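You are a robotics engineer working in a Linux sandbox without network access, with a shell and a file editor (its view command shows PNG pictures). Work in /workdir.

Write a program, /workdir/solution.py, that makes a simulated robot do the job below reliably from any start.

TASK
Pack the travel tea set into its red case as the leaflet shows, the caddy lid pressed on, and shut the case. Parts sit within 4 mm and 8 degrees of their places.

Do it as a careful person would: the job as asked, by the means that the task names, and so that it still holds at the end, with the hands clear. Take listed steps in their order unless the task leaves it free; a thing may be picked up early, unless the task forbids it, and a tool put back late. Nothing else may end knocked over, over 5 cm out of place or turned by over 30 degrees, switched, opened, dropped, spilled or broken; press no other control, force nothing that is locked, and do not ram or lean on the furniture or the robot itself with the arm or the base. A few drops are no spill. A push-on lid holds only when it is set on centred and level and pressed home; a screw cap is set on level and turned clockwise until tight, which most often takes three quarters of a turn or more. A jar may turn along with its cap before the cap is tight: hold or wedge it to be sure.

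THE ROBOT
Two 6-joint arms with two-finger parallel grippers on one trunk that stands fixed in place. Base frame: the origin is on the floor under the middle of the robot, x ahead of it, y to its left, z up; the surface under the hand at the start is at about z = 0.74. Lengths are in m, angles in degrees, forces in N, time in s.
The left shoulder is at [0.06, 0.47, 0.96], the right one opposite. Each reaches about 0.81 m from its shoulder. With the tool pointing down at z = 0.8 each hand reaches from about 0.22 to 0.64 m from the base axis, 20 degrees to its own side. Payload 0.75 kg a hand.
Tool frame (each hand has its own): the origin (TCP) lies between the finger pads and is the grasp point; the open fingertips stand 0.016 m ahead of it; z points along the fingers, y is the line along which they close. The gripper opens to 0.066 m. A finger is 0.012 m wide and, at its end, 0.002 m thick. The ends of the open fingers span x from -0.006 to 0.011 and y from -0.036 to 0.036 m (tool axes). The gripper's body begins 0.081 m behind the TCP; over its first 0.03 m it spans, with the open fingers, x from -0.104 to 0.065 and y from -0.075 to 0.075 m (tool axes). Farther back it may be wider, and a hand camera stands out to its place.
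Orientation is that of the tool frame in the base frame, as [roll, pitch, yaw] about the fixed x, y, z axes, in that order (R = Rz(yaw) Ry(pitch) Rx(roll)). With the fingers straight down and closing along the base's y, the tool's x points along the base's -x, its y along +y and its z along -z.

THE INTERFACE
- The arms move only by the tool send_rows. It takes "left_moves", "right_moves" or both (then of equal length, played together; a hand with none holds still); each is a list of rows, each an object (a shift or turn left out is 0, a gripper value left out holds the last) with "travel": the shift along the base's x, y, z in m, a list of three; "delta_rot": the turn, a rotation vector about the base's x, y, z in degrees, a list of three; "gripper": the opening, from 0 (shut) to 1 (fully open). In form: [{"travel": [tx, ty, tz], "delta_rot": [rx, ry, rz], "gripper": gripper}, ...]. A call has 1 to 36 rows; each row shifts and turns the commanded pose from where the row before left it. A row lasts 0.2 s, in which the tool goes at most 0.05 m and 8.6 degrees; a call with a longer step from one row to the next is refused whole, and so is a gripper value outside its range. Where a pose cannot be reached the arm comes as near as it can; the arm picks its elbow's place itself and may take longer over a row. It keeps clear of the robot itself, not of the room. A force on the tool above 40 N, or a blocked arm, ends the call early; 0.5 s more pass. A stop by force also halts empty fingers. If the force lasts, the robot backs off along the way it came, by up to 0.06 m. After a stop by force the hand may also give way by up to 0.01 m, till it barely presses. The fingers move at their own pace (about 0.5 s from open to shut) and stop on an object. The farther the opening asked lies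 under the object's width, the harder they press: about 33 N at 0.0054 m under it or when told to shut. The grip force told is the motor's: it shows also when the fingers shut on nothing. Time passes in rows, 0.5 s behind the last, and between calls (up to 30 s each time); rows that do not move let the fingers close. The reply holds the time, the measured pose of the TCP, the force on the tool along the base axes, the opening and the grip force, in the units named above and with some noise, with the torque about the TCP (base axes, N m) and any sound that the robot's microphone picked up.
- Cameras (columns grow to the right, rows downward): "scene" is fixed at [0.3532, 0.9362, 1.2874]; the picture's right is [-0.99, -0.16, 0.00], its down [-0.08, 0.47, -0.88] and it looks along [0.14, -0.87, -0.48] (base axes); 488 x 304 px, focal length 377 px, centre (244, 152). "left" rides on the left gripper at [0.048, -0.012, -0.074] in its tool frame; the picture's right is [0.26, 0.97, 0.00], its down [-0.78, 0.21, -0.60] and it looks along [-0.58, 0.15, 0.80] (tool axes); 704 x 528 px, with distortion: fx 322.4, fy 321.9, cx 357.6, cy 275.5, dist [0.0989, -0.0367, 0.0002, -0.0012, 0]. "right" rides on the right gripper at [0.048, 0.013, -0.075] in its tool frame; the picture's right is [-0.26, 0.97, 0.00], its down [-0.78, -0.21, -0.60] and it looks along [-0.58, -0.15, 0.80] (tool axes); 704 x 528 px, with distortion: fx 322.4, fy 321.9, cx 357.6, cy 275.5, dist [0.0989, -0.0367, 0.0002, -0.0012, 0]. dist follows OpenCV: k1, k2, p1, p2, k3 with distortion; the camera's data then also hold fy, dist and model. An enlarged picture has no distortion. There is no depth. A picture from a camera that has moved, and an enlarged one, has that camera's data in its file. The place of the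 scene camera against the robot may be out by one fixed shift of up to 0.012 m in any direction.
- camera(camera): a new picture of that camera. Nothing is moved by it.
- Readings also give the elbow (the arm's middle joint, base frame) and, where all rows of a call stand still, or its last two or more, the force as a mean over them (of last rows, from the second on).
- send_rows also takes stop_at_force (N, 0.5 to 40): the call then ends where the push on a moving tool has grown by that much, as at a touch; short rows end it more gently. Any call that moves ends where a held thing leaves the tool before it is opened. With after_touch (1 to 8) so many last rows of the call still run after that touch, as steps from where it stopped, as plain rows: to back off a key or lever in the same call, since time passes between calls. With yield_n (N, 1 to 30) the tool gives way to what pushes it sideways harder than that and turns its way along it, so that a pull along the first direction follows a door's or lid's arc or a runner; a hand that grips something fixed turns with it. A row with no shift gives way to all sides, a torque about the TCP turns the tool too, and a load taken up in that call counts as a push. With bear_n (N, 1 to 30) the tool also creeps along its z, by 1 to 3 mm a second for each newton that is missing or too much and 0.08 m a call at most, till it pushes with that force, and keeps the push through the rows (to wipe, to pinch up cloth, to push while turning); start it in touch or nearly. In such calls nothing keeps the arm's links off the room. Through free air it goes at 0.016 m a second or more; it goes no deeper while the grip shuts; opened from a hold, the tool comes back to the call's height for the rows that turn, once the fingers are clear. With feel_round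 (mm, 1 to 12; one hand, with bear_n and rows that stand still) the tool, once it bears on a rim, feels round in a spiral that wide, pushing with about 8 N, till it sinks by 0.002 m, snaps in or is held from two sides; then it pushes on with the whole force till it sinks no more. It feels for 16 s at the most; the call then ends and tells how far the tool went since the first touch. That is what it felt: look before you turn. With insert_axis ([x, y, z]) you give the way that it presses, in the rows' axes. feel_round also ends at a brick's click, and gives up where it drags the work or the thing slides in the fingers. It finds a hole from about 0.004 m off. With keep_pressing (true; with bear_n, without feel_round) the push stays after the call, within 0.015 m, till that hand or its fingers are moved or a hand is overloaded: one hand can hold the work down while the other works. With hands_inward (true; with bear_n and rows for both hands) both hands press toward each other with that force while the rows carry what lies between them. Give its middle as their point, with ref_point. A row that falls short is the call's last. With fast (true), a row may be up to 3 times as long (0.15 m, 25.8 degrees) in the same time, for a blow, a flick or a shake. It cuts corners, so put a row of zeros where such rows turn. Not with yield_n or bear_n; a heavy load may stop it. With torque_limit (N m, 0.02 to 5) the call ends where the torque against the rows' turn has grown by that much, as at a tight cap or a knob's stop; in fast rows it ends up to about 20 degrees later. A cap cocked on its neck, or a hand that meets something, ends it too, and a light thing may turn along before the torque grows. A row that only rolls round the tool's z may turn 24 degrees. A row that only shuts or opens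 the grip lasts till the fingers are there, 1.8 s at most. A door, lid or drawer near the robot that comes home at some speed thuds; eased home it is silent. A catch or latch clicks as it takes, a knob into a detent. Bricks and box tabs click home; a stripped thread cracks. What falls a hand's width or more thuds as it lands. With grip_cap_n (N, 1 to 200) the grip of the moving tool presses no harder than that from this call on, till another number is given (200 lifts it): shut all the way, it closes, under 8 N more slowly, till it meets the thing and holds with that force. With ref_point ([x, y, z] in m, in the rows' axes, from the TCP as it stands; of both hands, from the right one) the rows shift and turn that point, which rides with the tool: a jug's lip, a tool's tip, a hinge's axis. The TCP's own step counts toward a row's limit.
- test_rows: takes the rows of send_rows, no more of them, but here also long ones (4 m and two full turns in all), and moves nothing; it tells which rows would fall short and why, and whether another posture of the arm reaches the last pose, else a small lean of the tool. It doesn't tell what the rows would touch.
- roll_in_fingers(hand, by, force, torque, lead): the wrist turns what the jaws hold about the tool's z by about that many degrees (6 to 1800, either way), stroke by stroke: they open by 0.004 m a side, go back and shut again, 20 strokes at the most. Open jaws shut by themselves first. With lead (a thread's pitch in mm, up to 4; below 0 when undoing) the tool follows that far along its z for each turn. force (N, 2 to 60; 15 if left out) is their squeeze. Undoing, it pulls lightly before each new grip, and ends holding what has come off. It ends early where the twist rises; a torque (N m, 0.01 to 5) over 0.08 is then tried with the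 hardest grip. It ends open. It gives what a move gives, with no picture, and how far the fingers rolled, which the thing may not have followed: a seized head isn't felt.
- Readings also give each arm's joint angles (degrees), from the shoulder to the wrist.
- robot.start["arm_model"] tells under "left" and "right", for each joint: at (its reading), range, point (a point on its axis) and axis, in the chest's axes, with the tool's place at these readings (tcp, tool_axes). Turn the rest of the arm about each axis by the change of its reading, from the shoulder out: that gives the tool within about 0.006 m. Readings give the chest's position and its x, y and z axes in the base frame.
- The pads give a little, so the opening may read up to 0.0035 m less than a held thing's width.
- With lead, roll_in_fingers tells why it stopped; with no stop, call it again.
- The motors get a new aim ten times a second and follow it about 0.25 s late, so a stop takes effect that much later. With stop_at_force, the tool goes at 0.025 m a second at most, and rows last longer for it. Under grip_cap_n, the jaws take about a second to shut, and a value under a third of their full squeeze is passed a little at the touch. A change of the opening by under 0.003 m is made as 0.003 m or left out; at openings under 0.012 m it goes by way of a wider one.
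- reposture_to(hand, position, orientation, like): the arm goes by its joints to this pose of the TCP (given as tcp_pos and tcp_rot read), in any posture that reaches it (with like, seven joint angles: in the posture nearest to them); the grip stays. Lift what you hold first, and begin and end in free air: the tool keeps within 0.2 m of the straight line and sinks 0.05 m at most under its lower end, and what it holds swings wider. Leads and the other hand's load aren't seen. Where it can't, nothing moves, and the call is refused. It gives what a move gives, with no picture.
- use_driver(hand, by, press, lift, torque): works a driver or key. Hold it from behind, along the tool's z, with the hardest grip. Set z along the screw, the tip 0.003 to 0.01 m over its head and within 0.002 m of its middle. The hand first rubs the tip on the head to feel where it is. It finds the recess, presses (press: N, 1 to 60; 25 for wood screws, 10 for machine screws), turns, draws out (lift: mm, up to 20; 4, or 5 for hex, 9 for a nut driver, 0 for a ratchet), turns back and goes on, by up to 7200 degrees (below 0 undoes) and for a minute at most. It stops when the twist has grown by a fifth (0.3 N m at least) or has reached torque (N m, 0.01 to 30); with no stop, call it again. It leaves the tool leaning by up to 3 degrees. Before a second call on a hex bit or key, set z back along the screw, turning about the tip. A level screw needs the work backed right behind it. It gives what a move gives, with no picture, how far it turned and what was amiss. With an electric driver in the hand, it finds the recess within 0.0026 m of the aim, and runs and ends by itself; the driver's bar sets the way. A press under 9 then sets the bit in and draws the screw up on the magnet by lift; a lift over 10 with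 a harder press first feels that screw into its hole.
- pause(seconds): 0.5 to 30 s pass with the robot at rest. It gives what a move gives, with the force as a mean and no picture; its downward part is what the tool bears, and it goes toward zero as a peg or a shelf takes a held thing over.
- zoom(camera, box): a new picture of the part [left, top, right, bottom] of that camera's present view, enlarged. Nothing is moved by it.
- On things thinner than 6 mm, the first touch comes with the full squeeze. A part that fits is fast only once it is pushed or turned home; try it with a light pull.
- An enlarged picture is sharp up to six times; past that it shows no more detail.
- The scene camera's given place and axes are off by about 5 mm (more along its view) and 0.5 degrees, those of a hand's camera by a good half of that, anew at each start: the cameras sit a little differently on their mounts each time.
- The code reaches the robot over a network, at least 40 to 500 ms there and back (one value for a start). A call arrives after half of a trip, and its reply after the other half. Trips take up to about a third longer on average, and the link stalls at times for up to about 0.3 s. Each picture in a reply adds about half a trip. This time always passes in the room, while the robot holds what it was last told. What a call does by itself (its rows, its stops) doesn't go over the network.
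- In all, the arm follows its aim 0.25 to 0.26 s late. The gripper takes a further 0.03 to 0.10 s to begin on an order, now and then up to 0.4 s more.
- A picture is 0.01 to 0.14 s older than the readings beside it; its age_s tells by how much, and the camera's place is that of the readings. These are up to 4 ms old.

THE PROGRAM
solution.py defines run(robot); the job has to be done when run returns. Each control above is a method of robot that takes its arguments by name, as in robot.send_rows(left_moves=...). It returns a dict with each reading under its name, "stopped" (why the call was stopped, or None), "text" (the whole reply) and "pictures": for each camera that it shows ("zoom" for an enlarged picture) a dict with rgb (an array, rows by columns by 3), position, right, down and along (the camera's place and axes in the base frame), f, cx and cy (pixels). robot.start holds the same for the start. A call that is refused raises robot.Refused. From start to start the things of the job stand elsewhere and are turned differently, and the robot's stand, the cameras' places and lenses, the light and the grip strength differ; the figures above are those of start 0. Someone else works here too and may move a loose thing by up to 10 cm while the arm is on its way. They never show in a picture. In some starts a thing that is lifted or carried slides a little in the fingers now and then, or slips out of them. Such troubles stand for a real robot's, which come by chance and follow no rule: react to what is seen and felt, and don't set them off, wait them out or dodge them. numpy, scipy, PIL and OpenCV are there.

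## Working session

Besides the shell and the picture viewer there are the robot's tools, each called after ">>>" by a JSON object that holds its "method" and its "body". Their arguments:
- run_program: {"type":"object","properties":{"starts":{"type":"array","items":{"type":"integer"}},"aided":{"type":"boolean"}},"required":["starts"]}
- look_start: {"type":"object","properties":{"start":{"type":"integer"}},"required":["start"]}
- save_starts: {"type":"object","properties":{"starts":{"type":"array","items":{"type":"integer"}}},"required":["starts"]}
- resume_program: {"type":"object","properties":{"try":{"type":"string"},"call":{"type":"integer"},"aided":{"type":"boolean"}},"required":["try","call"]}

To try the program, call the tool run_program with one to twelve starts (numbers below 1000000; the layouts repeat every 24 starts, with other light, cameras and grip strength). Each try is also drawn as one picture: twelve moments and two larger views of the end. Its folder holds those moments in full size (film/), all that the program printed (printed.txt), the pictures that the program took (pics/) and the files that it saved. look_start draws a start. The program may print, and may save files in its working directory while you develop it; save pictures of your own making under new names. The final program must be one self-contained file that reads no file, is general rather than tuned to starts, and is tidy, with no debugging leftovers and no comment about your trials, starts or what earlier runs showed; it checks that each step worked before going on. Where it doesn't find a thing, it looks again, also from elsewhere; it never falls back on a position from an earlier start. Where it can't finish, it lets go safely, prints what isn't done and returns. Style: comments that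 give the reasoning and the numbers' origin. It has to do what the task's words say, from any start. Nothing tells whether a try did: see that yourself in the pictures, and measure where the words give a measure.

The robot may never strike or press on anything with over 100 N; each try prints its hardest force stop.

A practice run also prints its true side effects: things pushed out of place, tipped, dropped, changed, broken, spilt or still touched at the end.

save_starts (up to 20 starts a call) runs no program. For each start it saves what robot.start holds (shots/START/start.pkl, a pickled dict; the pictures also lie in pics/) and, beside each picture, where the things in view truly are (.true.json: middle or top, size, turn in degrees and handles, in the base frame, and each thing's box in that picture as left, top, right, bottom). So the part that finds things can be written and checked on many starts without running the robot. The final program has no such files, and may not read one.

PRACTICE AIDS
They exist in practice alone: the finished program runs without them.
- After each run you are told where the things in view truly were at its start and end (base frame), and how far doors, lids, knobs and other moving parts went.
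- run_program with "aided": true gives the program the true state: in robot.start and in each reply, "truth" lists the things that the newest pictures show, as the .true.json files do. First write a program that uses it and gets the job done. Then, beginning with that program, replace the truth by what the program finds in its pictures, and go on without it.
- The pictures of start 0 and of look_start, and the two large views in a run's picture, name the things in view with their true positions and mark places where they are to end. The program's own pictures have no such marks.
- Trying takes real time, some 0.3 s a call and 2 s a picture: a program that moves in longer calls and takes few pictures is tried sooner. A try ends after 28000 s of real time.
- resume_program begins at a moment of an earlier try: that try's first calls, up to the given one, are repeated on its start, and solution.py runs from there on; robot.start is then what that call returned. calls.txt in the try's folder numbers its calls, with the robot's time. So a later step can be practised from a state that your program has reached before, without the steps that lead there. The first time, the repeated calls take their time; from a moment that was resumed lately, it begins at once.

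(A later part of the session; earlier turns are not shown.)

```bash
cd /workdir && cat src/80_watching.py; sed -n 1,140p src/20_things.py
```

```text
# ---------------------------------------------------------------- seeing things again

class Watcher(Planner):
    """Keeps the scene up to date, as things slide, fall or are moved by someone else."""

    def hide(self, view, outline, pose, without):
        """Masks whatever stands between the camera and an outline."""
        points = carry(pose, outline[:, 0]) + 3 * MM * UP       # clear of what it stands on
        return view.mask([solid for solid in self.solids(without + ['lost'])
                          if solid.hides(view.eye[:3, 3], points).any()])

    def nearest_first(self, place):
        """The arms, first the one that more easily looks at a place."""
        return sorted(self.arms, key=lambda arm: norm(place - arm.shoulder) - 0.15 * (arm is self.busy))

    # -- the case

    def fit_case(self, view):
        self.hide(view, FOAM_OUTLINE, self.case, ['tray'])
        return Fit([view], FOAM_OUTLINE, self.case, [3 * MM, 3 * MM, 0.5 * MM, 0.1 * DEG, 0.1 * DEG, DEG],
                   (12, 8, 5, 3, 2), signed=True)

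    def see_case(self, view):
        """Finds the foam as this camera sees it from here, if it shows at all."""
        fit = self.fit_case(view)
        shown('case', view, FOAM_OUTLINE, fit, as_six(inverse(self.case) @ fit.pose))  #DEV
        if fit.seen >= 20:
            if fit.share < 0.4:
                raise Trouble('the case is not where it was')
            self.put_case(fit.pose)

    def anchored(self, views):
        """Copies of the views, each with its camera's pose made to agree with the foam that it shows."""
        views = [copy.copy(view) for view in views]
        for view in views:
            fit = self.fit_case(view)
            if fit.hits > 30 and fit.share > 0.5:
                view.eye = self.case @ inverse(fit.pose) @ view.eye
        return views

    def find_case_again(self):
        """Looks at the whole case from some way off, for where it stands and how far its lid is open."""
        for arm in self.nearest_first(self.case[:3, 3]) * 3:
            for view in self.scan(arm, carry(self.case, FOAM_OUTLINE[::4, 0]), 1, (0.25, 0.45)):
                fits = [self.fit_case(view)]
                for guess in search_case(view.mask([]))[:4] if fits[0].share < 0.7 else []:
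                    with self.supposing(case=upright((*guess.pose[:2, 3], FOAM_TOP), yaw_of(guess.pose))):
                        fits.append(self.fit_case(view))
                fit = max(fits, key=lambda fit: fit.hits)
                shown('case', view, FOAM_OUTLINE, fit, as_six(inverse(self.case) @ fit.pose))  #DEV
                if fit.hits > 30 and fit.share > 0.55:
                    return self.put_case(fit.pose)
        raise Trouble('the case cannot be made out')

    def see_lid(self):
        """Finds how far the lid is open, and where a pull on its handle may have dragged the case."""
        outline = lid_outline()
        points = carry(lid_pose(self.case, self.lid_angle), outline[::5, 0]) + 0.02 * UP
        views = [view.mask([]) for view in self.scan(self.busy, points, 3, (0.3, 0.45))]
        if not views:
            raise Trouble('the lid cannot be seen')
        x, y, yaw, angle = grid(span(0.03, 0.01), span(0.03, 0.01), span(15, 3) * DEG, np.linspace(0, LID_OPEN, 35)).T
        fit = locate(views, outline, lid_pose(self.case @ upright(np.c_[x, y, 0 * x], yaw), angle), 5,
                     [6 * MM] * 3 + [2 * DEG] * 3)
        note('lid fit', fit.hits, fit.seen)  #DEV
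        if fit.share < 0.4:                 # its rounded edges bear out a half to three quarters
            raise Trouble('the lid cannot be made out')
        self.lid_angle = np.clip(np.arctan2(-fit.pose[2, 1], fit.pose[2, 2]), 0, LID_OPEN)
        case = fit.pose @ inverse(lid_pose(np.eye(4), self.lid_angle))
        self.put_case(upright((*case[:2, 3], FOAM_TOP), yaw_of(case)))
        note('lid at', self.lid_angle / DEG, self.case[:3, 3] / MM, yaw_of(self.case) / DEG)  #DEV

    # -- the parts

    def exchange(self, part, other):
        """From now on knows a part in its other form, standing or toppled."""
        self.parts[self.parts.index(part)] = other
        return other

    def lose(self, part):
        """Notes that a part is not where it was. Returns the trouble that this is."""
        place, part = np.r_[part.pose[:2, 3], TABLE], self.exchange(part, part.standing)
        part.lost_at, part.pose, part.packed = place, None, False
        return Trouble(f'the {part.name} is not where it was')

    def feel_held(self, arm):
        """The pads give by up to 3.5 mm; fingers that have shut twice as far are empty."""
        part = arm.held
        part.pose = arm.tool @ arm.hold
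        if arm.opening < max(arm.width - 7 * MM, 0.5 * MM):
            arm.held = None
            raise self.lose(part)

    def see_held(self, view):
        """Finds how the part lies in the fingers, where it may have slid or swung. Tells whether it could."""
        arm, part = view.arm, view.arm.held
        self.feel_held(arm)
        pad = view.tool @ frame(PAD)
        in_pad = frame(-PAD) @ arm.hold
        eye = (inverse(part.pose) @ view.eye)[:3, 3]
        outline = moved(np.concatenate([part.edges(), *part.flanks(eye)]), in_pad)
        spread = [2 * MM] * 3 + [2 * DEG, 5 * DEG, 2 * DEG]
        fits = [Fit([view.mask([])], outline, pad, spread)]         # mostly it lies as it did
        for reach in (1, 3):
            moves = small_move(grid(span(3 * reach, 1) * MM, (0,), span(4 * reach, 1) * MM,
                                    (0,), span(9 * reach, 1.5) * DEG, (0,)))
            fits.append(locate([view], outline, pad @ moves, 2, spread))
            if fits[-1].share > 0.6:
                break
        fit = max(fits, key=lambda fit: fit.hits)
        shown('held', view, outline, fit, as_six(inverse(pad) @ fit.pose))  #DEV
        # A bar shows three quarters of its outline or more, and still about half if the wrong face is up.
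        is_seen = fit.share > (0.63 if part.is_bar else 0.35)
        if is_seen:
            part.pose = fit.pose @ in_pad
            arm.hold = inverse(view.tool) @ part.pose
        return is_seen

    def fit_home(self, views, part, within):
        """Fits a part as sitting right down in its seat, up to that far from where it is thought to be."""
        outline, shifts = part.edges(sunk=True), span(within, MM)
        home = upright((*part.pose[:2, 3], part.seat(self.case)[2, 3]), yaw_of(part.pose))
        for view in views:
            self.hide(view, outline, home, [part] + self.supports(part, home))
        fit = locate(views, outline, home @ frame(grid(shifts, shifts, (0,))), 1.5,
                     [within, within, 0.1 * MM, 0.1 * DEG, 0.1 * DEG, 3 * DEG])
        shown(part.name, views[0], outline, fit, as_six(inverse(part.seat(self.case)) @ fit.pose))  #DEV
        return fit

    def fit_seated(self, views, part):
        """Fits a part at its seat: as being home, unless it clearly stands proud or askew."""
        home, outline = self.fit_home(views, part, 4 * MM), part.edges(sunk=True)
        if not part.is_bar and norm((part.pose - part.seat(self.case))[:2, 3]) > 8 * MM:    # more than any play
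            return fit_askew(views, part, outline, part.pose)
        if home.share < 0.8:
            guess = part.pose if tilt_of(part.pose) > 5 * DEG else shifted(home.pose, 4 * MM * UP)
            askew = fit_askew(views, part, outline, guess)
            if askew.hits > max(1.2 * home.hits, 20) and askew.share > 0.55 and askew.pose[2, 3] > home.pose[2, 3] - MM:
                shown(part.name, views[0], outline, askew, as_six(inverse(part.seat(self.case)) @ askew.pose))  #DEV
                return askew
        return home

    def see_part(self, views, part):
        """Finds a part near where it was."""
        if self.at_seat(part, part.pose):
            fit = self.fit_seated(views, part)
        else:
            # What it lies on or in would mask all of it.
            beneath = ['tray'] + [other for other in self.parts if other.packed]
            without = [part] + beneath * bool(self.supports(part, part.pose))
            fit = fit_standing([self.hide(view, part.outline, part.pose, without) for view in views],
                               part, part.pose, afresh=False)
            shown(part.name, views[0], part.edges(), fit, as_six(inverse(part.pose) @ fit.pose))  #DEV
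        on_side = part.kind == 'tongs' and fit.share < 0.5
        if on_side:                         # then the gap between their arms doesn't show
            fit = fit_askew(views, part, part.outline[np.abs(part.outline[:, 0, 1]) > 7 * MM], fit.pose)
            shown(part.name, views[0], part.outline[np.abs(part.outline[:, 0, 1]) > 7 * MM], fit, as_six(inverse(part.pose) @ fit.pose))  #DEV
        # A part that is there bears out over half of its outline, the wood's grain about a third.
        if fit.share < 0.45 + 0.2 * on_side or off_colour(views, part, fit.pose) > 0.28:
            note('hue', off_colour(views, part, fit.pose))  #DEV
            raise self.lose(part)
        part.seen_at(fit.pose)
        part.roll += on_side * np.pi / 2

    def see_from_above(self, part, close_view):
        """A second look at a seated part, from where all of it shows and a spout stands out from the foam."""
        views = self.anchored(self.scan(self.busy, carry(part.pose, part.edges(sunk=True)[::4, 0]), 2, (0.14, 0.22)))
        self.see_part(views + [close_view], part)
        if views and part.spout is not None:
            part.pose = turned_to_spout(views, part, part.pose)
        note('above', part.name, self.misfit(part), wrap(yaw_of(part.pose) - yaw_of(self.case)) / DEG, yaw_of(part.pose) / DEG, [t['yaw'] for t in truth_of(part.name)])  #DEV

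    def review(self, view, but=None):
        """Checks the loose parts that a view shows well, since any of them may have been moved."""
        for part in self.loose_parts():
            ray = view.eye[:3, 3] - part.pose[:3, 3] - part.height * UP
            if part is not but and norm(ray) < 0.3 and ray[2] > 0.4 * norm(ray):
                if self.hide(view, part.outline, part.pose, [part]).trace(part.outline, part.pose)[2].mean() > 0.4:
                    self.see_part([view], part)

    def look_over(self, place):
        """Checks the loose parts round a place: one moved by up to 10 cm may have got in a hand's way there."""
        near = [part for part in self.loose_parts() if norm((part.pose[:3, 3] - place)[:2]) < 0.18]
        if near:
            points = np.concatenate([carry(part.pose, part.outline[::12, 0]) for part in near])
            for view in self.scan(self.nearest_first(place)[0], points, 2, (0.18, 0.26)):
                with contextlib.suppress(Trouble):      # what has gone is noted as lost
                    self.review(view)

    def see_fallen_in(self, views, part):
        """Finds a part that has fallen into its own seat, any way round."""
        part.pose = part.seat(self.case)
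        self.see_part(views, part)
        if part.spout is not None:
            part.pose = turned_to_spout(views, part, part.pose)
        if part.is_bar:                     # it hardly shows if a bar is wedged on an edge, so it is taken to be
            part.roll = np.pi / 4

    def see_toppled(self, views, part, chart):
        """Looks for a part as lying on its side. Tells whether it does."""
        fits = [fit for floor in (TABLE, FOAM_TOP)
                for fit in search_toppled(views, part.toppled, chart, floor, self.solids(['lost']))]
        fit = max(fits, key=lambda fit: fit.hits * fit.share, default=None)
        if fit: note('toppled', part.name, fit.hits, fit.share, fit.pose[:3, 3] / MM, yaw_of(fit.pose) / DEG)  #DEV
        found = fit is not None and fit.hits > 100 and fit.share > 0.55
        if found:
            self.exchange(part, part.toppled).seen_at(fit.pose)
        return found

    def relief(self, chart):
        """For each cell of a chart, the height of what a falling part would land on."""
        places = np.dstack([chart.places, np.zeros(chart.places.shape[:2])])
        x, y, _ = np.moveaxis(carry(inverse(self.case), places), -1, 0)
        # The open lid's lower wall makes a shelf behind the tray.
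        on_case = (np.abs(x) < CASE_HALF[0]) & (y > -CASE_HALF[1]) & (y < CASE_HALF[1] + LID_DEPTH)
        heights = np.where(on_case, FOAM_TOP, TABLE)
        for hole in HOLES.values():
            heights[np.hypot(x - hole[0], y - hole[1]) < hole[2]] -= HOLE_DEPTH
        for part in self.parts:
            for solid in [] if part.pose is None else part.solids():
                places[..., 2] = solid.pose[2, 3]
                covered = (solid.distance(places) < 0) & (norm(chart.places - solid.pose[:2, 3]) >= part.bore)
                heights[covered] = np.maximum(heights[covered], solid.corners()[:, 2].max())
        return heights.astype(np.float32)

    def see_lodged(self, views, part):
        """Finds a part that leans in an empty hole or has come to rest on other things, if it has."""
        taken = [other.stack for other in self.parts if other.packed]
        fits = [search_lodged(views, part, self.case @ frame((x, y, 0)), radius)
                for name, (x, y, radius) in HOLES.items() if part.toppled and name not in taken]
        # The foam's edges and the packed parts can bear out about half of the outline, but have other hues.
        fits = [fit for fit in fits
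                if fit.share > 0.6 and tilt_of(fit.pose) > 12 * DEG and off_colour(views, part, fit.pose) < 0.15]
        chart, views = Chart(part.lost_at - 0.16, part.lost_at + 0.16, MM), [view.mask([]) for view in views]
        fit = search_resting(views, part, chart, self.relief(chart))
        note('resting', part.name, fit.hits, fit.share, tilt_of(fit.pose) / DEG, (inverse(part.seat(self.case)) @ fit.pose)[:3, 3] / MM, off_colour(views, part, fit.pose))  #DEV
        is_another = any(other.kind == part.kind and norm(other.pose[:3, 3] - fit.pose[:3, 3]) < 0.01
                         for other in self.parts if other.pose is not None)
        just_stands = tilt_of(fit.pose) < 12 * DEG and not self.supports(part, fit.pose)
        if fit.share > 0.55 and off_colour(views, part, fit.pose) < 0.15 and not (is_another or just_stands):
            fits.append(fit)
        fits = [fit for fit in fits if fit.hits > 100]
        if fits:
            pose = max(fits, key=lambda fit: fit.hits).pose
            part.seen_at(pose if part.spout is None else turned_to_spout(views, part, pose))
            note('lodged', part.name, tilt_of(pose) / DEG)  #DEV

    def find_lost(self):
        """Looks for the parts that have gone, round about where they were and then ever further."""
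        for radius in (0.14, 0.14, 0.3, 0.3, 1.0):
            lost = [part for part in self.parts if part.pose is None]
            if not lost:
                return
            middle = lost[0].lost_at
            points = middle + grid(span(radius, 0.02), span(radius, 0.02), (0.03,))
            points = points[(norm(points - middle) < radius) & (self.table.distance(points) < 0)]
            arms = self.nearest_first(middle)[:1 if radius < 0.2 else 2]
            views = [view for arm in arms for view in self.scan(arm, points, 3 if radius < 1 else 7, (0.2, 0.4))]
            if views:
                chart = Chart(points.min(0) - 0.08, points.max(0) + 0.08, 1.5 * MM)
                for part in lost:           # it may be in its seat after all, or have fallen over
                    if norm((part.seat(self.case)[:3, 3] - part.lost_at)[:2]) < 0.03:
                        with contextlib.suppress(Trouble):
                            self.see_fallen_in(self.anchored(views), part)
                    if part.pose is None and not (part.is_bar or part.toppled and self.see_toppled(views, part, chart)):
                        self.see_lodged(self.anchored(views), part)
                # What has slipped from the fingers may also stand in a hole, on the foam or on the bars.
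                self.identify(views, chart, (TABLE, FOAM_TOP - 16 * MM, FOAM_TOP - 8 * MM, FOAM_TOP, FOAM_TOP + 9 * MM))
        for part in self.parts:
            if part.pose is None:
                raise Trouble(f'the {part.name} is nowhere to be seen')

# ---------------------------------------------------------------- the tea set
# All sizes were measured in enlarged pictures. The case's frame lies in the middle of the
# foam's top, x to the right as the leaflet draws it and y toward the hinge.

FOAM_TOP = TABLE + 30 * MM
FOAM_HALF = np.array([150, 105]) * MM
CASE_HALF = np.array([158, 113]) * MM
HINGE = np.array([0, 114, 2]) * MM
LID_DEPTH = 82 * MM
LID_OPEN = 102 * DEG
HANDLE = np.array([0, -253, 27]) * MM       # the middle of its bar, from the hinge, lid shut

# Round holes as x, y, radius; slots as x, y, half length, half width.
HOLES = {name: np.array(size) * MM for name, size in {
    'teapot': (-98, 57.7, 28.25), 'jug': (-6, 57.7, 27.5), 'caddy': (84, 57.7, 25.7),
    'cup 1': (-108, -64.5, 24), 'cup 2': (-36, -64.5, 24),
    'cup 3': (36, -64.5, 24), 'cup 4': (108, -64.5, 24)}.items()}
HOLE_DEPTH = 16 * MM
SLOTS = {name: np.array(size) * MM for name, size in {
    'tongs': (-58, -4.4, 71.1, 9.05), 'scoop': (90, -4.4, 43.6, 15.05)}.items()}


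def foam_outline():
    """The foam's edges, each run so that the bright foam lies to its right."""
    border = rectangle((0, 0), FOAM_HALF, 0, 12 * MM, 12 * MM)
    border[:, 1] *= -1
    return np.concatenate([circle(hole[2], 0, hole[:2], count=32) for hole in HOLES.values()]
                          + [rectangle(slot[:2], slot[2:4], 0, 6 * MM, 2 * MM) for slot in SLOTS.values()]
                          + [border])


FOAM_OUTLINE = foam_outline()


def lid_pose(case, angle):
    return case @ frame(HINGE, turn('x', -angle))


def lid_outline():
    """The twelve edges of the lid, each facing the way of either side that it bounds."""
    half = np.r_[CASE_HALF, LID_DEPTH / 2]
    middle, axes = np.array([0, -HINGE[1], half[2]]), np.diag(half)
    return np.concatenate([line(middle + one * axes[i] + other * axes[j] - axes[3 - i - j],
                                middle + one * axes[i] + other * axes[j] + axes[3 - i - j], 12 * MM, one * axes[i])
                           for i in range(3) for j in range(3) if i != j for one in (-1, 1) for other in (-1, 1)])


def case_solids(case, angle=LID_OPEN):
    """The tray, then the hollow lid: four walls, its padded top and the handle."""
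    x, y, wall, pad = CASE_HALF[0], -2 * CASE_HALF[1] - MM, 8 * MM, 58 * MM
    pieces = [((-x, y, 0), (wall - x, 0, LID_DEPTH)), ((x - wall, y, 0), (x, 0, LID_DEPTH)),
              ((-x, y, 0), (x, y + wall, LID_DEPTH)), ((-x, -wall, 0), (x, 0, LID_DEPTH)),
              ((-x, y, pad), (x, 0, LID_DEPTH)),
              (HANDLE - np.array([46, 5, 5]) * MM, HANDLE + np.array([46, 27, 5]) * MM)]
    tray = Solid.between(case, (*-CASE_HALF, TABLE - FOAM_TOP), (*CASE_HALF, HINGE[2]))
    return [tray] + [Solid.between(lid_pose(case, angle), *piece) for piece in pieces]


# Each part's hue: the logarithms of red and of blue over green, with the foam taken as white.
HUES = {'tongs': (0.13, -0.2), 'scoop': (0.15, -0.3), 'teapot': (0.34, 0), 'basket': (-0.04, 0.16),
        'teapot lid': (0.27, 0.05), 'jug': (-0.02, 0.1), 'strainer': (0.18, -0.39), 'caddy': (-0.24, 0.02),
        'stopper': (-0.03, 0.17), 'caddy lid': (-0.19, -0.01), 'cup': (-0.23, 0.02)}

# The leaflet, an A3 sheet, leans back from its frame's x axis: half its width, its upper edge's y and z.
LEAFLET = np.array([210, 139, 263]) * MM


def leaflet_solid(pose):
    """The sheet with 1 cm to spare, and the room behind it."""
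    sheet = pose @ frame((0, 0, 0), turn('x', np.arctan2(LEAFLET[2], LEAFLET[1])))
    half_width = LEAFLET[0] + 0.01
    return Solid.between(sheet, (-half_width, -0.01, -0.15), (half_width, norm(LEAFLET[1:]) + 0.01, 0.005))


class Part:
    """A part of the set. Its frame lies in the middle of its foot, turned like the case's once packed.

    Sizes are given in mm. shape lists stacked cylinders as (radius, top), or one bar as (half
    length, half width, top). rings lists circles as (radius, z) or (radius, z, overhang). grip
    is the fingertips' height and the width there. The part goes on the one below, or in the foam,
    with its foot at the height rise; it is then sunk into that by depth, with that much play.
    """

    def __init__(self, name, shape, rings, grip, depth, play, below=None, rise=None, extra=()):
        self.name, self.kind, self.below = name, name.rstrip(' 1234'), below
        self.stack = below.stack if below else name
        self.shape = np.array(shape) * MM
        self.is_bar = self.shape.shape[1] == 3
        self.radius, self.half_width, self.height = self.shape[:, [0, -2, -1]].max(0)
        self.grip_z, self.width = np.array(grip) * MM
        self.depth, self.play = depth * MM, play * MM
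        self.rims = [np.array(ring) * MM for ring in rings if len(ring) == 2]
        # Where two rims lie at the very top, the inner one is the opening.
        self.bore = min([radius for radius, z in self.rims[1:] if z - self.rims[0][1] < MM], default=0.0)
        self.outline = np.concatenate([circle(ring[0] * MM, ring[1] * MM, (0, 0), *ring[2:]) for ring in rings]
                                      + list(extra))
        self.spout = None                   # its outline, if there is one
        self.walls = []                     # where it is a true cylinder: radius, from z, to z
        self.period = 0.0                   # the least turn that leaves it looking the same
        self.offset = frame((0, 0, rise * MM) if below else (*{**HOLES, **SLOTS}[name][:2], -self.depth))
        self.is_tight = False               # whether it has to be pressed home
        self.snaps = False                  # whether that can be heard
        self.pose = None                    # None while it isn't known
        self.roll = 0.0                     # how far a bar has rolled from that pose
        self.lost_at = None                 # where it was last, if it has gone from there
        self.failed = []                    # the arms and grips with which it has come to trouble
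        self.insertions = 0                 # how often it has been put into its seat
        self.packed = self.is_home = False
        self.standing, self.toppled = self, None        # the same part upright, and on its side if it can lie so

    def seen_at(self, pose):
        """Notes a pose. Fingers that shut on a rolled bar set it straight, so its roll is kept apart."""
        self.roll = self.is_bar * np.arctan2(pose[2, 1], pose[2, 2])
        middle = self.height / 2 * UP
        self.pose, self.lost_at = pose @ frame(middle, turn('x', -self.roll)) @ frame(-middle), None

    def solids(self, pose=None):
        pose = self.pose if pose is None else pose
        feet = np.r_[0, self.shape[:-1, -1]]
        solids = [Solid.between(pose, (-size[0], -size[-2], foot), (size[0], size[-2], size[-1]), not self.is_bar)
                  for size, foot in zip(self.shape, feet)]
        if self.spout is not None:
            solids.append(Solid.between(pose, self.spout[:, 0].min(0), self.spout[:, 0].max(0)))
        return solids

    def edges(self, sunk=False):
        """Its outline with the spout; sunk leaves out what its seat covers."""
        outline = self.outline if self.spout is None else np.r_[self.outline, self.spout]
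        return outline[outline[:, 0, 2] >= sunk * self.depth]

    def flanks(self, eye):
        """The sides of its walls, from a place in its frame. Seen side on, little else tells how far off it is."""
        bearing, far = np.arctan2(eye[1], eye[0]), norm(eye[:2])
        return [moved(line((radius, 0, low), (radius, 0, high), 2 * MM, (0, -side, 0)),
                      upright((0, 0, 0), bearing + side * np.arccos(radius / far)))
                for radius, low, high in self.walls if far > 2 * radius for side in (-1, 1)]

    def underside(self):
        """Points all over what a round part can rest on: its foot, its walls and their steps."""
```

```bash
cd /workdir && sed -n 140,246p src/20_things.py; python3 dev/chk.py < dev/chk063.txt; ls dev | tr '\n' ' '
```

```text
        """Points all over what a round part can rest on: its foot, its walls and their steps."""
        rings, inner, foot = [], 0.0, 0.0
        for radius, top in self.shape:
            if radius > inner:
                rings += [(step, foot) for step in np.arange(radius, inner, -3 * MM)]
                rings += [(radius, z) for z in np.arange(top, foot, -4 * MM)]
            inner, foot = radius, top
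        return np.concatenate([circle(*ring, count=36)[:, 0] for ring in rings])

    def corners(self, pose):
        return np.concatenate([solid.corners() for solid in self.solids(pose)])

    def seat(self, case):
        """Where it belongs: on the part below as that was last seen, else as the leaflet has it."""
        if self.below is None:
            return case @ self.offset
        return (self.below.pose if self.below.packed else self.below.seat(case)) @ self.offset


class Toppled(Part):
    """A round part on its side, its top toward +x. It rests on the edge of its foot, and its axis slopes up."""

    def __init__(self, part, foot_radius, slope):
        vars(self).update(vars(part))
        # The standing part's frame in this one. A spout rolls to the underside.
        self.rest = (frame((-part.height / 2, 0, 0), turn('y', np.pi / 2 - slope))
                     @ upright((-foot_radius, 0, 0), np.pi / 2))
        ends = [circle(*part.rims[0], overhang=0), circle(foot_radius, 0) * [[1], [1], [-1]]]
        ends += [circle(foot_radius, 0, overhang=slope)] * int(part.outline[:, 0, 2].min() > 2 * MM)
        self.outline = moved(np.concatenate([part.outline] + ends), self.rest)
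        self.radius = self.half_width = np.hypot(part.radius, part.height / 2)
        self.height = self.outline[:, 0, 2].max()
        self.shape = np.array([(self.radius, self.height)])
        self.grip_x, _, self.grip_z = carry(self.rest, part.grip_z * UP[None])[0] - MM * UP
        self.spout, self.walls, self.period, self.is_tight = None, [], 2 * np.pi, False


def spout_outline(reach, z, slope, length, end_radius, root_radius):
    """A spout toward -y: its end face and its sides, which stand out from the pot only from above or behind."""
    end = frame((0, -reach * MM, z * MM), turn('x', (90 - slope) * DEG))
    sides = [line(*carry(end, np.array([(side * end_radius, 0, 0), (side * root_radius, 0, -length)]) * MM),
                  1.5 * MM, end[:3, 1]) for side in (-1, 1)]
    return np.concatenate([moved(circle(end_radius * MM, 0, count=24), end)] + sides)


def edge(start, end, facing=UP, step=4):
    return line(np.array(start) * MM, np.array(end) * MM, step * MM, facing)


def tongs_outline():
    """Two arms, 3 mm thick and 16 mm tall, joined by a block at the -x end. Its edges are rounded off."""
    end, outer, inner, top, foot = 69.8, 7.85, 5.15, 15.4, 0.6
    edges = [edge((x, -inner, top), (x, inner, top), step=1) for x in (-end, -50)]
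    edges.append(edge((-end, -inner, foot), (-end, inner, foot), (-1, 0, -0.05), 1))
    for side in (-1, 1):
        outward = (0, side, -0.1)
        edges += [edge((-end, side * outer, top), (end, side * outer, top)),
                  edge((-50, side * inner, top), (end, side * inner, top)),
                  edge((-end, side * outer, foot), (end, side * outer, foot), outward),
                  edge((end, side * 6, top), (end, side * 7, top), step=0.2)]
        edges += [edge((x, side * outer, 2), (x, side * outer, 14), outward, 2) for x in (-end, end)]
    return edges


def scoop_outline():
    """Half a pipe with a 3 mm wall, open upward."""
    edges = [edge((-42.5, y, 16), (42.5, y, 16)) for y in (-14, -11, 11, 14)]
    for end in (-1, 1):
        face = frame(np.array([end * 42.5, 0, 14]) * MM, turn('y', end * np.pi / 2))
        inner, outer = (moved(circle(radius * MM, 0, count=28), face) for radius in (11, 14))
        inner[:, 2] = UP
        edges += [ring[ring[:, 0, 2] < 15 * MM] for ring in (inner, outer)]
    return edges


def tea_set():
    """The parts, in the leaflet's order."""
    tongs = Part('tongs', [(70, 8, 16)], [], (8, 16), 7, 1.0, extra=tongs_outline())
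    scoop = Part('scoop', [(42.5, 14, 16)], [], (8, 28), 7, 1.0, extra=scoop_outline())
    teapot = Part('teapot', [(27, 16), (30, 57)], [(27.2, 57.2), (23.6, 57.2), (25.3, 0, 0.25)], (35, 60), 16, 3)
    basket = Part('basket', [(22, 35), (27, 45)], [(27, 45), (20.5, 45), (27, 35.7, 0), (19.8, 1.3, 0.25)],
                  (38, 54), 35, 3, teapot, 22)
    pot_lid = Part('teapot lid', [(19, 7), (26, 10), (8.5, 23.5)],
                   [(26, 10), (8.5, 23.1), (25.9, 7.3, 0), (18.4, 0.4, 1.1)], (14, 17), 7, 1.4, basket, 38)
    jug = Part('jug', [(28, 66)], [(28, 66), (25, 66), (28.1, 46, 0), (28.1, 40, 0), (25, 0, 0.1)], (50, 56), 16, 2)
    strainer = Part('strainer', [(22, 14), (29, 24)], [(29, 24), (26, 24), (29, 14, 0)], (16, 58), 14, 5, jug, 52)
    caddy = Part('caddy', [(25, 48), (21.5, 60)],
                 [(21.6, 59.9), (19.6, 60), (25, 47.6, 0), (25.3, 43.1, 0), (25.3, 39.9, 0), (25, 0, 0)],
                 (35, 50), 16, 0.7)
    stopper = Part('stopper', [(19, 7), (21.5, 9), (7, 21)],
                   [(21.5, 9), (6, 21), (7, 9, 0), (21.2, 6.7, 0), (18.5, 0.6, 0.5)], (13, 14), 7, 0.6, caddy, 53)
    caddy_lid = Part('caddy lid', [(25, 32)], [(25.2, 30.7), (16, 32), (13, 32), (25.2, 0, 0)],
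                     (20, 50), 12, 0.4, caddy, 48)
    cups = [Part(f'cup {k}', [(22, 14), (25, 36)], [(25, 36), (22.5, 36)], (24, 48), 16, 5)
            for k in (1, 2, 3, 4)]
    teapot.spout = spout_outline(39.3, 56.3, 66, 12, 3.9, 5)
    jug.spout = spout_outline(34.1, 63.9, 55, 7, 4.4, 5.6)
    caddy.walls = np.array([(25.1, 1, 39), (22.4, 50, 59)]) * MM
    tongs.period = teapot.period = jug.period = 2 * np.pi
    scoop.period = np.pi
    stopper.is_tight = caddy_lid.is_tight = caddy_lid.snaps = True
    for part, foot_radius, slope in [(teapot, 25.3, 10), (basket, 19.8, 12), (jug, 25, 5), (caddy, 25, 0),
                                     (caddy_lid, 25.2, 0)] + [(cup, 19, 12) for cup in cups]:
        part.toppled = Toppled(part, foot_radius * MM, slope * DEG)
    return [tongs, scoop, teapot, basket, pot_lid, jug, strainer, caddy, stopper, caddy_lid, *cups]


136 pot 1.3/-1° bas 1.3 pl 2.3 jug 0.3/-1° str 1.3 cad 1.0 cup 1.8 cup 0.5 cup 0.5 ton 1.7/0° sco 2.4/0° cl 1.0
137 pot 0.2/1° bas 0.1 pl 0.1 jug 1.1/2° str 1.5 cad 2.5 cup 0.3 cup 2.3 cup 1.3 cup 1.3 ton 1.3/0° sco 1.6/1° cl 2.5
138 pot 0.4/0° bas 0.7 pl 0.6 jug 1.8/0° str 2.3 cad 0.7 cup 0.2 cup 1.5 cup 0.5 ton 1.3/0° sco 2.9/0° cl 0.7
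139 pot 1.6/1° bas 0.3 pl 0.7 jug 1.0/-1° str 0.3 cad 0.3 cup 1.8 cup 2.5 cup 0.5 ton 1.4/0° sco 2.4/0° cl 0.3
140 pot 1.8/0° bas 2.9 pl 2.0 jug 0.6/-1° str 0.5 cad 1.7 cup 0.8 cup 1.8 cup 0.4 cup 1.2 ton 1.4/0° sco 1.2/0° cl 1.7
141 pot 0.3/-1° bas 1.6 pl 1.3 jug 1.3/0° str 2.3 cad 2.3 cup 1.1 cup 0.5 ton 1.7/0° sco 1.7/0° cl 2.3
142 pot 1.3/0° bas 1.3 pl 1.3 jug 0.9/-1° str 0.8 cad 0.9 cup 1.9 cup 1.9 ton 0.7/0° sco 0.7/0° cl 0.9
143 pot 1.0/-2° bas 1.2 pl 1.0 jug 1.4/0° str 1.1 cad 2.8 cup 1.6 cup 0.2 cup 1.6 ton 1.6/0° sco 3.9/0° cl 2.8
144 pot 0.6/0° bas 1.9 pl 2.5 jug 1.2/-1° str 0.8 cad 0.2 cup 0.2 cup 1.1 cup 2.0 cup 0.9 ton 1.8/0° sco 1.5/0° cl 0.2
145 pot 1.1/-1° bas 1.3 pl 1.3 jug 1.1/4° str 1.9 cad 0.7 cup 1.5 cup 1.4 ton 2.4/0° sco 2.3/0° cl 0.7
146 pot 2.0/1° bas 2.3 pl 3.6 jug 1.7/-2° str 1.7 cad 1.3 cup 1.8 cup 2.4 cup 0.4 ton 1.2/-1° sco 1.0/0° cl 1.3
147 pot 0.9/1° bas 1.7 pl 3.1 jug 0.5/-1° str 1.2 cad 1.0 cup 0.9 cup 0.7 cup 0.6 ton 1.9/0° sco 1.0/0° cl 1.0
DB8.pkl E8.pkl P.pkl S8.pkl S8b.pkl att.sh build.py cam.py chk.py chk047.txt chk063.txt devhead.py fin.py fit0.py j.py kin0.py l0.png l14.png l15.png l16.png l17.png l5.png lag.py last.py last3.py lay0.png lay1.png layouts.py leaf.png lib.py m.png m1.png m2.png mk17.sh mont.py mt.py mv.py mv2.py n.sh nn.sh null.py o1.txt o2.txt parts.png plot.py pp.sh probe.py probe2.py probe3.py probe4.py probe5.py replay.py sc0.png sc1.png show.py snap.py sp.py spout.pkl stop.py sub.py t1.py t10.py t100.py t101.py t102.py t103.py t104.py t105.py t106.py t11.py t110.py t111.py t112.py t113.py t114.py t12.py t120.py t121.py t122.py t123.py t13.py t14.py t15.py t16.py t17.py t18.py t19.py t2.py t20.py t21.py t22.py t23.py t24.py t25.py t26.py t27.py t28.py t29.py t3.py t30.py t31.py t32.py t33.py t34.py t35.py t36.py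 t37.py t4.py t40.py t41.py t42.py t43.py t44.py t45.py t46.py t47.py t48.py t49.py t5.py t50.py t51.py t52.py t53.py t54.py t55.py t56.py t57.py t58.py t59.py t6.py t60.py t61.py t62.py t63.py t64.py t65.py t66.py t67.py t68.py t69.py t7.py t70.py t71.py t72.py t73.py t74.py t8.py t80.py t81.py t82.py t83.py t84.py t85.py t86.py t87.py t88.py t89.py t9.py t90.py t91.py t92.py t93.py t94.py t95.py t95.sh t96.py t97.py t98.py t98.sh t99.py tq.py tr.py tro.sh x1.py x10.py x11.py x12.py x13.py x14.py x15.py x16.py x17.py x17.tpl x18.py x19.py x2.py x3.py x4.py x5.py x6.py x7.py x8.py x9.py 
```

```bash
cd /workdir && cat dev/probe5.py; grep -n -v "send_rows$" runs/079_start181/calls.txt | tail -12; head -5 runs/079_start181/calls.txt; ls runs/079_start181/film
```

```text
def run(robot):
    r = robot.camera(camera='scene')
789:789 1272.7 s camera
791:791 1277.7 s camera
799:799 1286.3 s camera
802:802 1290.1 s camera
804:804 1299.5 s camera
824:824 1322.5 s camera
826:826 1325.8 s camera
828:828 1328.8 s camera
830:830 1332.6 s camera
856:856 1396.8 s camera
858:858 1399.7 s camera
860:860 1405.5 s camera
1 1.7 s send_rows
2 3.4 s send_rows
3 3.7 s camera
4 8.0 s send_rows
5 8.3 s camera
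00_0s.png
01_49s.png
02_96s.png
03_145s.png
04_250s.png
05_355s.png
06_487s.png
07_674s.png
08_923s.png
09_1086s.png
10_1268s.png
11_1436s.png
```

View /workdir/runs/079_start181/film.png

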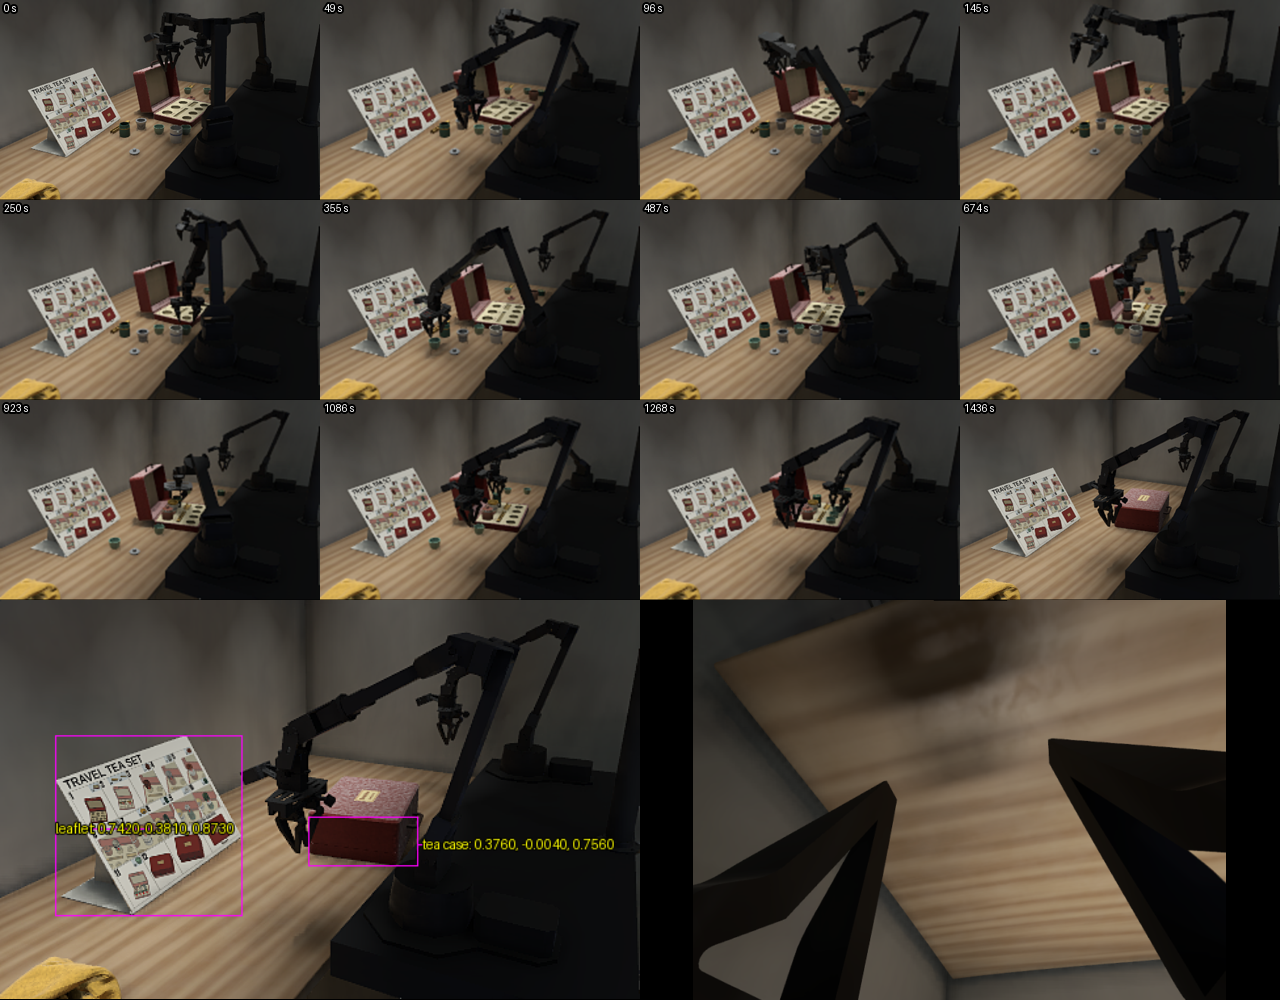

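```bash
cd /workdir && cat dev/null.py && cp dev/null.py solution.py
```

```text
def run(robot):
    for k in ('text',):
        print(robot.start.get(k, '')[:900])
```

>>> {"method": "resume_program", "body": {"try": "079_start181", "call": 855}}

```text
start 181: the program ran to its end; ended at 1397 s after 0 calls; force stops 0; side effects: none; picture: runs/080_start181/film.png
truly, at the start (base frame, m): tea case middle [0.389, -0.061, 0.756], turned -94.0 degrees; clay teapot middle [0.326, -0.353, 0.769], turned 148.0 degrees; infuser basket middle [0.506, 0.214, 0.762], turned 77.0 degrees; teapot lid middle [0.45, -0.302, 0.752], turned -77.0 degrees; porcelain jug middle [0.297, 0.258, 0.774], turned -143.0 degrees; small tea caddy middle [0.535, 0.312, 0.77], turned -85.0 degrees; caddy stopper middle [0.407, 0.426, 0.75], turned -147.0 degrees; small tea cup middle [0.404, 0.219, 0.758], turned 63.0 degrees; small tea cup middle [0.291, 0.166, 0.758], turned 174.0 degrees; small tea cup middle [0.516, -0.402, 0.758], turned -163.0 degrees; small tea cup middle [0.397, -0.454, 0.758], turned 176.0 degrees; bamboo tongs middle [0.597, 0.258, 0.748], turned 89.0 degrees; bamboo scoop middle [0.545, -0.543, 0.748], turned 99.0 degrees; caddy lid middle [0.305, -0.471, 0.756], turned 179.0 degrees; tea case lid middle [0.582, -0.075, 0.874], turned to 102.0 degrees (shut 0.0, open 102.0)
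truly, at the end (base frame, m): tea case middle [0.376, -0.004, 0.756], turned -80.0 degrees; infuser basket middle [0.416, 0.103, 0.798], turned 68.0 degrees; porcelain jug middle [0.426, 0.011, 0.787], turned -81.0 degrees; small tea caddy middle [0.447, -0.076, 0.784], turned -88.0 degrees; caddy stopper middle [0.447, -0.076, 0.817], turned -128.0 degrees; small tea cup middle [0.306, 0.02, 0.772], turned 51.0 degrees; small tea cup middle [0.295, 0.093, 0.772], turned 165.0 degrees; bamboo tongs middle [0.362, 0.054, 0.771], turned -80.0 degrees; tea case lid middle [0.376, -0.004, 0.834], turned to 2.6 degrees (shut 0.0, open 102.0)
truly, parts that move: tea case lid turns from 0 (shut) to 102 (open) degrees: 102 at the start, 2.2 to 102 on the way, 2.6 at the end
clock: 1396.5
left_tcp_pos: [0.3117, 0.0082, 1.132]
left_tcp_rot: [169.6, 22.6, 107.2]
left_force: [10.0, -18.7, 9.8]
left_torque: [0.29, 0.01, 0.02]
left_opening: 0.066
left_finger_force: 0.1
left_joint angles: [64.1, 20.3, 0.0, 51.8, -7.0, 84.2, -7.5]
left_elbow: [0.1302, 0.3261, 1.2211]
right_tcp_pos: [0.2971, -0.4693, 0.922]
right_tcp_rot: [179.0, -0.9, -179.6]
right_force: [0.4, 0.2, -0.2]
right_torque: [0.04, 0.01, -0.04]
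right_opening: 0.066
right_finger_force: 0.0
right_joint angles: [-0.8, -15.5, 0.0, 134.1, 1.2, 62.4, -1.8]
right_elbow: [0.037, -0.47, 1.2649]
left joints allow a turn about the tool's z of: [160.0, -180.0]
chest position: [-0.0001, 0.0001, 0.9601]
chest axes: [[1.0, 0.0, 0.0], [0.0, 1.0, 0.0], [0.0, 0.0, 1.0]]
```

```bash
cd /workdir && cp keep/solution_d.py solution.py && md5sum solution.py
```

```text
5c892e2a44e989a6a7406064ea955088  solution.py
```

```bash
cd /workdir && md5sum solution.py keep/solution_d.py && cat <<E | python3 dev/chk.py
181 case 376 -4 -80|bas 416 103 798|jug 426 11 787 -81|cad 447 -76 784|sto 447 -76 817|cup 306 20 772|cup 295 93 772|ton 362 54 771 -80
E
```

```text
5c892e2a44e989a6a7406064ea955088  solution.py
5c892e2a44e989a6a7406064ea955088  keep/solution_d.py
181 bas 0.5 jug 0.9/-1° cad 0.8 sto 1.0 cup 0.3 cup 2.2 ton 1.7/0°
```

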